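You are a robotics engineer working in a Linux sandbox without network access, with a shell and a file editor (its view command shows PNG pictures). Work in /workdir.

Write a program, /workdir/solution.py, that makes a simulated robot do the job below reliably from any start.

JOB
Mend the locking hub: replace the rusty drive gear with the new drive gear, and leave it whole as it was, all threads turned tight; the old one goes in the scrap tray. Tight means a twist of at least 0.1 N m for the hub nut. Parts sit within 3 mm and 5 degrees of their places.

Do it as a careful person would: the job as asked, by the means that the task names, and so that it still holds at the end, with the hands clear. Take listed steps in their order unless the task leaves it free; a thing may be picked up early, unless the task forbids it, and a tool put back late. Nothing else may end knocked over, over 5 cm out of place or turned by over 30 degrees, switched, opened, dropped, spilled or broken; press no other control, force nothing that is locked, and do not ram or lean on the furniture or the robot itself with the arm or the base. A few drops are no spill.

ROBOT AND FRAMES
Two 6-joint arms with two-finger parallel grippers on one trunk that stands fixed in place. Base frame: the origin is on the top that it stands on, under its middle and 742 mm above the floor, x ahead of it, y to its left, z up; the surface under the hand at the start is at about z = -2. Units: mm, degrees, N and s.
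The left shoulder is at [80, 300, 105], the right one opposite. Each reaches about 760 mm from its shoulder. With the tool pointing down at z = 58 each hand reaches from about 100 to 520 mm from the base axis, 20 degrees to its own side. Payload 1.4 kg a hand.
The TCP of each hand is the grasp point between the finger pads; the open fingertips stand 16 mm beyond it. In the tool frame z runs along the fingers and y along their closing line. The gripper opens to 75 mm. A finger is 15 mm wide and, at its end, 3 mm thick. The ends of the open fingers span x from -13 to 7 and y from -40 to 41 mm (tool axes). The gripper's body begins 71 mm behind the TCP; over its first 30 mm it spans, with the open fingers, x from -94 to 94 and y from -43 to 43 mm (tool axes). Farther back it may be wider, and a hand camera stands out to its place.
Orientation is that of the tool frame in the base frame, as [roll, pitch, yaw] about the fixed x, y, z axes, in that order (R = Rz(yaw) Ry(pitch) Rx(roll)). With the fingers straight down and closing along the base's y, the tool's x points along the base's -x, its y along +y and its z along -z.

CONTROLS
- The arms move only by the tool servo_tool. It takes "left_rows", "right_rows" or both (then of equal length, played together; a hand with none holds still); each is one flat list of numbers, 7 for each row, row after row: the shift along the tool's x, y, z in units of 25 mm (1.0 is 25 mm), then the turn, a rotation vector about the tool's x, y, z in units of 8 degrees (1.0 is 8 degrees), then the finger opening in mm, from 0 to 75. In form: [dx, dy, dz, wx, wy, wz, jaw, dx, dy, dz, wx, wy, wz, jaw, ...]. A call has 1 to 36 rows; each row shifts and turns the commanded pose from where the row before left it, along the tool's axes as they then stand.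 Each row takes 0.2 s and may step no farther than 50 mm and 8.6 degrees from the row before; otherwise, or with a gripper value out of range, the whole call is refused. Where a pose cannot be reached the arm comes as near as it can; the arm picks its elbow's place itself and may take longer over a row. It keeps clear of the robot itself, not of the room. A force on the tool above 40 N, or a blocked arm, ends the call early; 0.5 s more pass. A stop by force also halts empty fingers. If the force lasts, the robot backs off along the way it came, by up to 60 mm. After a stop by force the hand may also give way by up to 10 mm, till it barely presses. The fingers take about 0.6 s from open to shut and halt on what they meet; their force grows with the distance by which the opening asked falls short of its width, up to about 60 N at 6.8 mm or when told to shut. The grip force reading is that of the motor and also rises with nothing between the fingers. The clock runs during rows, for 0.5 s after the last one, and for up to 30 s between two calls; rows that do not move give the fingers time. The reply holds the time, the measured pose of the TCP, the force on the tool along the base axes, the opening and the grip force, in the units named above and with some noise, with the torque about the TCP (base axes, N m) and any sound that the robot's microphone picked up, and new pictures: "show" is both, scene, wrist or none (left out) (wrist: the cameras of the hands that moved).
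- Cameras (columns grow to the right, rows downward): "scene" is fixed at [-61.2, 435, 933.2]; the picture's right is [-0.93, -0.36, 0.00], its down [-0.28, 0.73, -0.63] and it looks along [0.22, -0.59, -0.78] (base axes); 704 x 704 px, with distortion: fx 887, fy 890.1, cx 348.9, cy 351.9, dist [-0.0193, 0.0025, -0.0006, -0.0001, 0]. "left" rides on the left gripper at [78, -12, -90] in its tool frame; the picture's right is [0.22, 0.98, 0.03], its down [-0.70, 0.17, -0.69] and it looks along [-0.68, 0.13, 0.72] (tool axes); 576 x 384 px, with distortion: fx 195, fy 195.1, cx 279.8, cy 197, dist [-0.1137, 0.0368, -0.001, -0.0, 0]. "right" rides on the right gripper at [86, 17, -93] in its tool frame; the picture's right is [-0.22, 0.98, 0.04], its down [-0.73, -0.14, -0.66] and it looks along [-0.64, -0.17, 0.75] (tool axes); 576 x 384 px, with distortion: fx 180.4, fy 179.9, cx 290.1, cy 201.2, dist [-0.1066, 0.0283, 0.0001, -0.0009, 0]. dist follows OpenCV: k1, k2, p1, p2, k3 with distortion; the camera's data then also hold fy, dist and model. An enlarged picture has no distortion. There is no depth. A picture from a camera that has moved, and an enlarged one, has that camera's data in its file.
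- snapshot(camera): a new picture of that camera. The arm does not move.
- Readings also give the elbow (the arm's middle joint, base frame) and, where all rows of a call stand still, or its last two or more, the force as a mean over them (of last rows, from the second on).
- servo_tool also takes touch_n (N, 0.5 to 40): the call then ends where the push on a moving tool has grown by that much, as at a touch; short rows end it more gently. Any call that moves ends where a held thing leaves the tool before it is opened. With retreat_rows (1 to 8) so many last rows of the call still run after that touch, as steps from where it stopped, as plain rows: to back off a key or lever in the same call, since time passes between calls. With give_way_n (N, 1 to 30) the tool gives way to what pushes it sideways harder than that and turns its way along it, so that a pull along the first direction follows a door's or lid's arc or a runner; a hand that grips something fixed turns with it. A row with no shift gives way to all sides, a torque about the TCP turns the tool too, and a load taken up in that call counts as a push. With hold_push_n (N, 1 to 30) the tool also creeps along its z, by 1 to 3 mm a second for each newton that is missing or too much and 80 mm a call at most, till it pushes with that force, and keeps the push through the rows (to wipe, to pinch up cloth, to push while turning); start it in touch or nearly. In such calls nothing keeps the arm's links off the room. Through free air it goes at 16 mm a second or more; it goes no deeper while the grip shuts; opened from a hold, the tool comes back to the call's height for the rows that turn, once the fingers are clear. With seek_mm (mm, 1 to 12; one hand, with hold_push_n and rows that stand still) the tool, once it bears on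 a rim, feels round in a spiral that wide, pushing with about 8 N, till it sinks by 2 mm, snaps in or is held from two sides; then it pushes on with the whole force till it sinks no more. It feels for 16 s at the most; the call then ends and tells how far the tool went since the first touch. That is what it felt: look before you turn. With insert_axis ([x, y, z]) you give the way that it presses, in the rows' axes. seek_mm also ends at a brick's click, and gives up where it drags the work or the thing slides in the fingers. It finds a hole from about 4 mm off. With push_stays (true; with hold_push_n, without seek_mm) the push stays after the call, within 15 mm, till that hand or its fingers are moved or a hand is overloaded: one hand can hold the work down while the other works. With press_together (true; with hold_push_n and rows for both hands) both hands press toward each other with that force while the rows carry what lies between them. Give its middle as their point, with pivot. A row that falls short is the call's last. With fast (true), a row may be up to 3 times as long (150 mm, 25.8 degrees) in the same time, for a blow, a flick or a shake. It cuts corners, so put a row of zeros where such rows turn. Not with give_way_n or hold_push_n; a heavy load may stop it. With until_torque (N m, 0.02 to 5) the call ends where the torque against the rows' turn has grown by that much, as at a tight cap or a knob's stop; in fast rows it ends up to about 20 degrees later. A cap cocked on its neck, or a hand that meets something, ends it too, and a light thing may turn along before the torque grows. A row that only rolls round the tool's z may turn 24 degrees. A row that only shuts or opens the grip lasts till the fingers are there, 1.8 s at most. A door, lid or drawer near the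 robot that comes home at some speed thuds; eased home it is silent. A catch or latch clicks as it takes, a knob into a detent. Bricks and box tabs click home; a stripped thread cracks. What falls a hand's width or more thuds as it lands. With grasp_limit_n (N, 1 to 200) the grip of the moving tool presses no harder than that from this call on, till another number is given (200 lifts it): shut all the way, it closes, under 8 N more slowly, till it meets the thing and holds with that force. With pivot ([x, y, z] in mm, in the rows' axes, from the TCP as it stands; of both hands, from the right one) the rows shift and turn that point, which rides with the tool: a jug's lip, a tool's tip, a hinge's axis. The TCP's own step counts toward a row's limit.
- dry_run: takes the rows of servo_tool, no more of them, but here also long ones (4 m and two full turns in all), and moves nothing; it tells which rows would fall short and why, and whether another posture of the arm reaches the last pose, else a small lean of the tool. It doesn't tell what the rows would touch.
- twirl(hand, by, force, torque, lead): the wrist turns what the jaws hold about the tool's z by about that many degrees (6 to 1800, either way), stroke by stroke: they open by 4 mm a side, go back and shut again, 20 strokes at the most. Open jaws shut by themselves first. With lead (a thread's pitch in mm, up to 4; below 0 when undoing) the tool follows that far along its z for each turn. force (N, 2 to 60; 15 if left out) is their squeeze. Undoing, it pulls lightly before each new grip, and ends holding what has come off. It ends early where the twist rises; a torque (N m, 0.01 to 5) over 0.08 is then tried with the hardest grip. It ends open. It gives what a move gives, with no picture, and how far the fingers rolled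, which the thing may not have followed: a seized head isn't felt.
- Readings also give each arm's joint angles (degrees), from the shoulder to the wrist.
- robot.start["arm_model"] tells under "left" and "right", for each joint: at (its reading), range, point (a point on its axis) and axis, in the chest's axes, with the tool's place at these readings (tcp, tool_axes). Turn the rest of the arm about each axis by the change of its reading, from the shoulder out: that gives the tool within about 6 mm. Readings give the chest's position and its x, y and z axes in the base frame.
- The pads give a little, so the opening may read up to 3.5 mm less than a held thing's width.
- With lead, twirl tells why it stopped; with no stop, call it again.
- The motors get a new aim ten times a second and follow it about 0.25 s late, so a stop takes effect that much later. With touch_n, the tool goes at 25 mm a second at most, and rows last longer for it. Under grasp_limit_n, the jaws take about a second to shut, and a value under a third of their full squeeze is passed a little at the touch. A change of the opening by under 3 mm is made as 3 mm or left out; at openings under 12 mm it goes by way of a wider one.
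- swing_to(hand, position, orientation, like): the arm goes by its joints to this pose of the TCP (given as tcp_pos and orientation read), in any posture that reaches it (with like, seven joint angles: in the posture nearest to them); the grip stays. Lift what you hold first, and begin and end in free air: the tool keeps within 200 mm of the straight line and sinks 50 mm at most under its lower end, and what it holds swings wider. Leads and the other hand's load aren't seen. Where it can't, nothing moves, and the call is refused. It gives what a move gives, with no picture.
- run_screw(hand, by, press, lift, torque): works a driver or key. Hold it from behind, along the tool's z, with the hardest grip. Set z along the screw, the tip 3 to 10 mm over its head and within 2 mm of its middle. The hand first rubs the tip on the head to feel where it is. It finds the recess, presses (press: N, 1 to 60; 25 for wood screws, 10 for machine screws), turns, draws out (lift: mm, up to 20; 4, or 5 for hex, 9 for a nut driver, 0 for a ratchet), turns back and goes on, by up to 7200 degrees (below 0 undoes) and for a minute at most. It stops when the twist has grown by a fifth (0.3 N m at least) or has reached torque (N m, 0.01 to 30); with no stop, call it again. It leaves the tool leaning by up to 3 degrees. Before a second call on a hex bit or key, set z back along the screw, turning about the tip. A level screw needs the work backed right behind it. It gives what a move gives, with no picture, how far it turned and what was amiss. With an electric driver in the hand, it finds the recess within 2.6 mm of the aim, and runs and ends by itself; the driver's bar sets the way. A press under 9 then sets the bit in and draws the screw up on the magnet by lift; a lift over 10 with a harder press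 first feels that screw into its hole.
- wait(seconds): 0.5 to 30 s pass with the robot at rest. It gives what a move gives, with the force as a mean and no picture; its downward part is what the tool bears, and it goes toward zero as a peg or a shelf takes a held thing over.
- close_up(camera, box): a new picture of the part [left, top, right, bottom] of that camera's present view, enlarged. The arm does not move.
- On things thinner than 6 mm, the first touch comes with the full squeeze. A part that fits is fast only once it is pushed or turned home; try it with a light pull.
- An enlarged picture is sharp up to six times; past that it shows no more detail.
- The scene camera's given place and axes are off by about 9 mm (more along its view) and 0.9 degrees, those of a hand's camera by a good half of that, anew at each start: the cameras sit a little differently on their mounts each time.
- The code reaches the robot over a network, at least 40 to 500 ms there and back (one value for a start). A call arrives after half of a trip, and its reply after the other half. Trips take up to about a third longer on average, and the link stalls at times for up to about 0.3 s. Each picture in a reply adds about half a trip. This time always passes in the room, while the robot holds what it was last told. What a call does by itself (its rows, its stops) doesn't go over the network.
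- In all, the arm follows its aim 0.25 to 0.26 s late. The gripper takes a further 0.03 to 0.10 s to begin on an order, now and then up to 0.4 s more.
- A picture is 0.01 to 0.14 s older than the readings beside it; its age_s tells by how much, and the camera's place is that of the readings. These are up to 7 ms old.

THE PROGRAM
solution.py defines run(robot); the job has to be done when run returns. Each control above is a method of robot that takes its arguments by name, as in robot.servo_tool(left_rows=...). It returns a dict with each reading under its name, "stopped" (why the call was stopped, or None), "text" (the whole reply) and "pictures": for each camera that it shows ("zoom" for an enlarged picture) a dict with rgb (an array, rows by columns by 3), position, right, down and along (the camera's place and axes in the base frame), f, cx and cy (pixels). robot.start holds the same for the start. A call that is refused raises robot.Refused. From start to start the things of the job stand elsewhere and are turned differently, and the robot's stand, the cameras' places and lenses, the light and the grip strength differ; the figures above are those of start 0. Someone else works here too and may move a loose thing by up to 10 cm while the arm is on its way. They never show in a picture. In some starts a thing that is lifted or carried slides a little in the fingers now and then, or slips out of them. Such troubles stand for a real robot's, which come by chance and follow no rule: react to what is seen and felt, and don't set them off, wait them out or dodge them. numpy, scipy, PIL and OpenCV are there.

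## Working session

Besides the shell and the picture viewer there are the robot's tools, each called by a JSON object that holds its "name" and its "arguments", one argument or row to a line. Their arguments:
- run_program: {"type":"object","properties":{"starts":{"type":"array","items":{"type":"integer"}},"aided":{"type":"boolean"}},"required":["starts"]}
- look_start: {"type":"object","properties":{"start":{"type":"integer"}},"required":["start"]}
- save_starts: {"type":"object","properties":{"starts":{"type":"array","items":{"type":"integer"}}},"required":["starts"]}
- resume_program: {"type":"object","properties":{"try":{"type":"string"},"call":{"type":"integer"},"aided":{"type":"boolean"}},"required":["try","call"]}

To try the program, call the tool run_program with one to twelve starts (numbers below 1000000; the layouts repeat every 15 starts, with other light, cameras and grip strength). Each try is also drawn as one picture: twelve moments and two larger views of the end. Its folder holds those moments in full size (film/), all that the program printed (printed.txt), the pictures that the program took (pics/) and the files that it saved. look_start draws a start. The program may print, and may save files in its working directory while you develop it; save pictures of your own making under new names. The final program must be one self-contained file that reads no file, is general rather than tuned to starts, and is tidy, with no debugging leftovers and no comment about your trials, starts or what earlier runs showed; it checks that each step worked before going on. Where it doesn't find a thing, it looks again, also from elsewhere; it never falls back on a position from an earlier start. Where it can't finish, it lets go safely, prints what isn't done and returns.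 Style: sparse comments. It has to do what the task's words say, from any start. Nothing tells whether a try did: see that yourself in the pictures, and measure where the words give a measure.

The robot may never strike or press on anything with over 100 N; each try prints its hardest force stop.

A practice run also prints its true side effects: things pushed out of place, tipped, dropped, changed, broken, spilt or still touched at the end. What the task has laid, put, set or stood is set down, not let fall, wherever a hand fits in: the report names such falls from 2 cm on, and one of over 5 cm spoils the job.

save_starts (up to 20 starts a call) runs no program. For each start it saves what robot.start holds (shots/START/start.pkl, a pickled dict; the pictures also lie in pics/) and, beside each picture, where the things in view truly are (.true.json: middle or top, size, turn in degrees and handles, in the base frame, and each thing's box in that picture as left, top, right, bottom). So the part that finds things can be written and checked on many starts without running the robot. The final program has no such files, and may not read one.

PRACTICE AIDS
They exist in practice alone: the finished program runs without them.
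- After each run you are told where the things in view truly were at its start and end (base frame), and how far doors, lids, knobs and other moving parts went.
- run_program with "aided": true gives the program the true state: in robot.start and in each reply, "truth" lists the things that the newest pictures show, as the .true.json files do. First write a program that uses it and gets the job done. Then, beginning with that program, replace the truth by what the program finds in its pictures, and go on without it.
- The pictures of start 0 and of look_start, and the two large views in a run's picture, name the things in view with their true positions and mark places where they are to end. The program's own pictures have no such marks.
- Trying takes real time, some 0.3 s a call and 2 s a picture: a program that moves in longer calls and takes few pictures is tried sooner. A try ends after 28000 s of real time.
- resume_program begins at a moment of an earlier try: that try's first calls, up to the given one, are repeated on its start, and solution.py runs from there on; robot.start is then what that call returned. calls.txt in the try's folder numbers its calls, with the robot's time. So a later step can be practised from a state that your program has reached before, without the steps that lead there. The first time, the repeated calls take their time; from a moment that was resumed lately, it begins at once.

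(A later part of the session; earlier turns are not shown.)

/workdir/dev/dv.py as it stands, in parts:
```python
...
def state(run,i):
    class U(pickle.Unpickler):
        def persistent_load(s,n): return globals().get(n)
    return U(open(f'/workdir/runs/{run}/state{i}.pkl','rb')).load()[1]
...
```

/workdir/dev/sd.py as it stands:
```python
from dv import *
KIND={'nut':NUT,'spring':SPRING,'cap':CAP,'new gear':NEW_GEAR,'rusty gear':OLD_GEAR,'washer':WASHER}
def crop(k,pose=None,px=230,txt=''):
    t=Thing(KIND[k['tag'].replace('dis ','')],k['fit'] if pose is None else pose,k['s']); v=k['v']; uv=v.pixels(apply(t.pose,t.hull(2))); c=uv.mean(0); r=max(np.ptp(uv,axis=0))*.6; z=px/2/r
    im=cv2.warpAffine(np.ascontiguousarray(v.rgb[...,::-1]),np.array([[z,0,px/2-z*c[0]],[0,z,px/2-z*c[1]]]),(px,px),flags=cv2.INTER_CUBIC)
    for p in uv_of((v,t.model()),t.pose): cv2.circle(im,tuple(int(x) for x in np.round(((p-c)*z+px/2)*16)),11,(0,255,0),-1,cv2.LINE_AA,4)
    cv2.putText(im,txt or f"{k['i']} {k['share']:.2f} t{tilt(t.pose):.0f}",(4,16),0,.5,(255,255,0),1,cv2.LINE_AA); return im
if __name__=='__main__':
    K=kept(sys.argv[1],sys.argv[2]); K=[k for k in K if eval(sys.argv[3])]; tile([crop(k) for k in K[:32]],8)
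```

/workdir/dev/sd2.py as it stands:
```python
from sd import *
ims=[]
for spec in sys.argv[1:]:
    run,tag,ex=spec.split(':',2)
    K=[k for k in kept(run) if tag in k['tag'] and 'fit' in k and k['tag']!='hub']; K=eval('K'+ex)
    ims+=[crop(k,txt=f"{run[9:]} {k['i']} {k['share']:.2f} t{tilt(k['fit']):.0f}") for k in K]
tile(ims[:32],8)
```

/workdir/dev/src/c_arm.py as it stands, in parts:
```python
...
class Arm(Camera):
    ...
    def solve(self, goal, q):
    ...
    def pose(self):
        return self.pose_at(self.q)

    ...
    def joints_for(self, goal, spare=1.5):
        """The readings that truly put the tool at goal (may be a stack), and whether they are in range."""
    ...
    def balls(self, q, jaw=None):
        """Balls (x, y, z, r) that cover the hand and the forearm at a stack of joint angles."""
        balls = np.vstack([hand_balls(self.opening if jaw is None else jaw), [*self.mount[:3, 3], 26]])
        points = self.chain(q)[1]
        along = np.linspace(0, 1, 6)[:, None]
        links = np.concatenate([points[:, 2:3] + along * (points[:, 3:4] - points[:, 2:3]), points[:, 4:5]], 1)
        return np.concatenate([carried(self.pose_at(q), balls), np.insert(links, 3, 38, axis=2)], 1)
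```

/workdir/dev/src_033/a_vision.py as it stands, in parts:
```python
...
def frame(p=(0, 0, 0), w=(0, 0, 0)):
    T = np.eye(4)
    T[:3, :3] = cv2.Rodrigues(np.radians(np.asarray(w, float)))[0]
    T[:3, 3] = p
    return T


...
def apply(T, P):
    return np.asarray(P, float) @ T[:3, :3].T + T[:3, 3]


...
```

```bash
cd /workdir/dev && grep -h '#179 \|#181 ' ../runs/035_start7/log.txt | cut -c100-700; grep -c 'out of reach' ../runs/03[2345]*/log.txt | grep -v ':0'; for f in $(grep -l 'out of reach' ../runs/0[23]*/log.txt); do echo $f; grep -h 'out of reach' $f | sed 's/ F=.*row [0-9]*: /  /' | cut -c1-200 | head -3; done; python3 - <<'E'
from dv import *
j=state('035_start7',3); arm=j.arm
T=frame((156.9,-23.9,128.7)); T[:3,:3]=Rotation.from_euler('xyz',(178.3,1.1,-144.8),degrees=True).as_matrix()
q=arm.solve(T,arm.joints_for(T)[0])[0]; print(q, arm.mount[:3,3])
B=arm.balls(q[None],12)[0]; d=norm(B[:,:2],axis=1)-B[:,3]; i=np.argsort(d)[:3]; print(B[i],d[i]); print('camera as read',apply(T,arm.lens.told[:3,3]*0+arm.mount[:3,3]))
o=j.arms[0]; print(o.q,o.pose[:3,3])
E
```

```text
.04 j=12.8 g=36.4 !!  right hand out of reach, approached as far as the arm can: row 4 (row 4: the arm would meet the other arm; short by 0.0 mm and 5.0 degrees)
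0.03 j=22.9 g=0.0 !!  right hand out of reach, approached as far as the arm can: row 1 (row 1: the arm would meet the other arm; short by 7.0 mm and 0.0 degrees)
../runs/035_start13/log.txt:20
../runs/035_start14/log.txt:17
../runs/035_start7/log.txt:203
../runs/028_start19/log.txt
   #102 se r 22  t=212 p=191.7,-125.8,252.1 o=175.0,19.3,-152.5  joint 4 at its end (1 is at the shoulder); short by 20.0 mm and 3.0 degrees)
   #107 se l 36  t=220 p=223.3,85.7,265.5 o=-162.1,12.6,168.1  joint 4 at its end (1 is at the shoulder); short by 30.0 mm and 5.0 degrees)
   #137 se r 15  t=280 p=192.4,-242.3,232.9 o=153.0,4.0,99.7  joint 4 at its end (1 is at the shoulder); short by 33.0 mm and 2.0 degrees)
../runs/035_start13/log.txt
   #159 se r 22 fast=True t=331 p=166.9,-90.3,126.1 o=179.5,0.3,-109.7  the arm would meet the other arm; short by 1.0 mm and 10.0 degrees)
   #166 se r 25 fast=True t=343 p=166.9,-90.1,126.6 o=179.5,0.6,-109.7  the arm would meet the other arm; short by 1.0 mm and 8.0 degrees)
   #174 se r 25 fast=True t=356 p=167.2,-89.9,126.6 o=179.4,0.3,-110.6  the arm would meet the other arm; short by 0.0 mm and 8.0 degrees)
../runs/035_start14/log.txt
   #75 se r 20 fast=True t=174 p=186.2,-94.0,120.4 o=178.5,2.9,-70.6  the arm would meet the other arm; short by 0.0 mm and 7.0 degrees)
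   #85 se r 20 fast=True t=193 p=185.6,-93.4,122.5 o=178.9,2.6,-73.7  the arm would meet the other arm; short by 1.0 mm and 10.0 degrees)
   #95 se r 21 fast=True t=211 p=185.7,-94.4,121.2 o=179.0,2.0,-74.7  the arm would meet the other arm; short by 0.0 mm and 6.0 degrees)
../runs/035_start7/log.txt
   #179 se r 20 fast=True t=383 p=156.9,-23.9,128.7 o=178.3,1.1,-144.8  the arm would meet the other arm; short by 0.0 mm and 5.0 degrees)
   #181 se r 11 fast=True t=385 p=157.2,-24.0,128.6 o=178.5,1.3,-144.7  the arm would meet the other arm; short by 7.0 mm and 0.0 degrees)
   #186 se r 23 fast=True t=393 p=157.2,-23.6,131.6 o=177.9,1.4,-145.7  the arm would meet the other arm; short by 0.0 mm and 9.0 degrees)
[65.74 10.87 91.65 75.67 89.09 30.54] [ 74.2   20.46 -88.27]
[[ 85.24 -56.8  218.65  26.  ]
 [116.74 -60.44 220.06  16.  ]
 [141.72 -43.83 219.82  16.  ]] [ 76.43 115.46 132.34]
camera as read [ 84.6  -53.07 216.1 ]
[ 77.4  -15.23  97.99  83.09  89.77 -15.34] [111.13 104.87 205.76]
```

```bash
cd /workdir/dev && grep -n 'make_way\|withdraw' src/*.py; for s in 13 14 10 2 3 24 12; do echo == $s; grep -v '^   #' ../runs/035_start$s/log.txt | grep -m1 -B7 'TROUBLE' | cut -c1-150 | grep -v '^===' ; done
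```

```text
src/d_bench.py:186:    def withdraw(self, arm):
src/e_eyes.py:39:            self.make_way(arm)
src/e_eyes.py:43:            self.bench.withdraw(arm)
src/e_eyes.py:56:                bench.withdraw(self.arm)
src/e_eyes.py:58:                bench.withdraw(arm)
src/e_eyes.py:88:                bench.withdraw(arm)
src/e_eyes.py:232:            self.make_way(arm)
src/e_eyes.py:238:        self.make_way()
src/e_eyes.py:273:    def make_way(self, arm=None):
src/e_eyes.py:275:            self.bench.withdraw(other)
src/f_job.py:19:                ("taking the hands clear", self.make_way)]
src/f_job.py:63:        self.make_way(arm)
src/f_job.py:221:            self.make_way(arm)
src/f_job.py:486:        for action in (self.back_off, *(lambda arm=arm: self.unload(arm) for arm in self.arms), self.back_off, self.make_way):
== 13
tray [ 230.66 -365.64    3.19] 17.1 [169.98 122.93]
inspect rusty gear right 0.36 [ 0.01  0.04  0.15 -0.07 -0.45  0.02]
lowered -2.63
inspect rusty gear right 0.54 [-0.7  -1.16 -0.59 -0.82  0.12  0.31]
inspect spring right 0.0 [ 0.  0.  0.  0. -0.  0.]
discern spring right 0.8 [ 192.79 -546.01   10.92] [ 193.14 -546.52   12.76] 2.29 ('T', [199.0, -546.0, 8.0], -139.0, 0)
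TROUBLE Stuck('there is no clear way for the hand') [('fetch', 1531), ('pick', 1373), ('travel', 1024), ('go', 1018), ('route', 1014)]
== 14
inspect nut right 0.09 [ -3.43  -0.75  -0.48  -0.15   0.26 -24.31]
inspect nut right 0.16 [ 1.37 -1.69 -1.12  0.15  0.07  5.24]
inspect nut right 0.15 [-0.8  -3.09 -0.82  0.04 -0.12  7.92]
inspect nut right 0.11 [ 3.67  3.72 -1.48  0.07  0.07 15.44]
inspect nut right 0.06 [ 2.95  1.99  0.11  0.    0.02 14.64]
discern nut right 0.36 [ 204.75 -131.38   55.28] [ 196.2  -140.2    58.67] 0.16 ('T', [215.0, -120.0, 19.0], 92.0, 0)
discern nut right 0.82 [ 213.02 -117.75   25.28] [ 211.77 -119.35   23.66] 0.6 ('T', [215.0, -120.0, 19.0], 92.0, 0)
TROUBLE Stuck('there is no clear way for the hand') [('fetch', 1529), ('bring', 1523), ('pick', 1373), ('travel', 1024), ('go', 1018), ('route', 1014)
== 10
inspect cap left 0.62 [ 0.31 -0.01 -0.55 -0.05 -0.08  0.21]
FETCHED cap
DROP cap [154.  77. 210.] hub [114.26  88.18  -2.77] ('T', [861.0, -399.0, -711.0], -165.0, 0)
discern cap left 0.34 [120.78 139.62 103.91] [114.66 130.87 104.25] 89.97 ('T', [861.0, -399.0, -711.0], -165.0, 0)
discern cap left 0.4 [128.81 130.84 141.91] [127.21 139.31 142.89] 48.83 ('T', [861.0, -399.0, -711.0], -165.0, 0)
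discern cap left 0.51 [178.72 165.04  55.91] [180.8  167.51  51.53] 98.57 ('T', [861.0, -399.0, -711.0], -165.0, 0)
TROUBLE Stuck('there is no clear way for the hand') [('fetch', 1529), ('bring', 1523), ('pick', 1373), ('travel', 1024), ('go', 1018), ('route', 1014)
== 2
inspect spring left 0.72 [ 3.29 -3.52  4.2   0.31  2.36 -0.48]
inspect spring left 0.74 [ 0.95  0.1   0.19 -0.06 -0.01 -4.67]
picked spring 15.0 16.94
inspect spring left 0.42 [-0.01 -0.89  3.21  0.07  1.51 -5.03]
park spring [431.66 460.37] 0
inspect spring left 0.33 [-0.71  0.38 -3.05  0.37  0.15 -5.35]
inspect spring left 0.42 [  6.21  -9.07  -0.59   0.85   0.19 -14.94]
TROUBLE Stuck("a place is out of the arm's reach") [('remove', 1542), ('fetch', 1529), ('bring', 1524), ('park', 1513), ('set_down', 1458), ('move', 7
== 3
inspect cap right 0.18 [ -1.91  -1.31   1.63   0.12  -0.3  133.71]
inspect cap right 0.16 [ 2.    1.2   1.94  0.11  0.51 18.77]
inspect cap right 0.13 [  0.27  -2.95   0.77  -0.12  -0.39 -98.62]
discern cap right 0.5 [ 217.86 -154.64   36.83] [ 213.02 -146.76   37.63] 89.58 ('T', [438.0, 109.0, 38.0], -62.0, 90)
discern cap right 0.39 [181.19 -82.93 119.05] [176.38 -82.39 115.63] 95.04 ('T', [438.0, 109.0, 38.0], -62.0, 90)
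discern cap right 0.36 [105.59 -41.55 112.61] [100.67 -50.28 110.49] 52.44 ('T', [438.0, 109.0, 38.0], -62.0, 90)
discern cap right 0.5 [ 219.56 -154.45   54.61] [ 212.81 -146.92   54.94] 89.63 ('T', [438.0, 109.0, 38.0], -62.0, 90)
TROUBLE Stuck('there is no clear way for the hand') [('fetch', 1529), ('bring', 1523), ('pick', 1373), ('travel', 1024), ('go', 1018), ('route', 1014)
== 24
discern spring scene 0.16 [ 259.12 -260.93   24.18] [ 257.84 -261.54   24.74] 90.86 
discern spring right 0.3 [ 295.05 -370.79   24.18] [ 285.65 -369.76   24.07] 88.3 
discern spring right 0.2 [ 261.76 -520.1    35.91] [ 258.78 -521.65   37.79] 0.3 
discern spring right 0.28 [ 303.74 -315.76   24.18] [ 315.12 -319.1    23.52] 74.72 
discern spring right 0.28 [ 181.53 -136.22   64.18] [ 178.13 -135.55   63.37] 89.95 
discern spring right 0.2 [149.25 -97.84 123.91] [ 146.68 -100.45  124.97] 87.2 ('T', [595.0, 300.0, 0.0], -24.0, 180)
discern spring right 0.46 [558.75 293.82  13.91] [564.32 295.79  12.62] 0.56 ('T', [595.0, 300.0, 0.0], -24.0, 180)
TROUBLE Stuck("the hand can't get at the spring") [('fetch', 1529), ('bring', 1523), ('pick', 1371)]
== 12
discern cap right 0.46 [ 173.33 -500.58   80.66] [ 182.42 -493.75   77.05] 101.0 ('T', [183.0, -437.0, 29.0], 119.0, 75)
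discern cap right 0.38 [ 134.09 -519.19   58.36] [ 120.93 -530.03   56.12] 39.09 ('T', [183.0, -437.0, 29.0], 119.0, 75)
discern cap right 0.37 [ 147.85 -419.7    54.36] [ 151.52 -412.18   53.76] 88.24 ('T', [183.0, -437.0, 29.0], 119.0, 75)
discern cap right 0.34 [ 402.37 -446.77   54.36] [ 393.25 -437.47   53.11] 93.32 ('T', [183.0, -437.0, 29.0], 119.0, 75)
discern cap right 0.35 [ 195.69 -443.42   48.66] [ 192.67 -441.58   45.3 ] 89.12 ('T', [183.0, -437.0, 29.0], 119.0, 75)
discern cap right 0.47 [ 124.76 -253.17   54.66] [ 123.36 -252.39   49.99] 58.49 ('T', [183.0, -437.0, 29.0], 119.0, 75)
TROUBLE Stuck("the hand can't get at the cap") [('fetch', 1529), ('bring', 1523), ('pick', 1371)]
```

```bash
cd /workdir/dev && python3 sd2.py '035_start13:dis cap:[0:4]' '035_start2:dis cap:[0:4]' '035_start3:dis cap:[0:4]' '035_start24:dis cap:[0:4]' '035_start12:dis cap:[0:4]' '035_start10:dis cap:[0:4]' '033_start7:dis cap:[0:4]'
```

```text
(no output)
```

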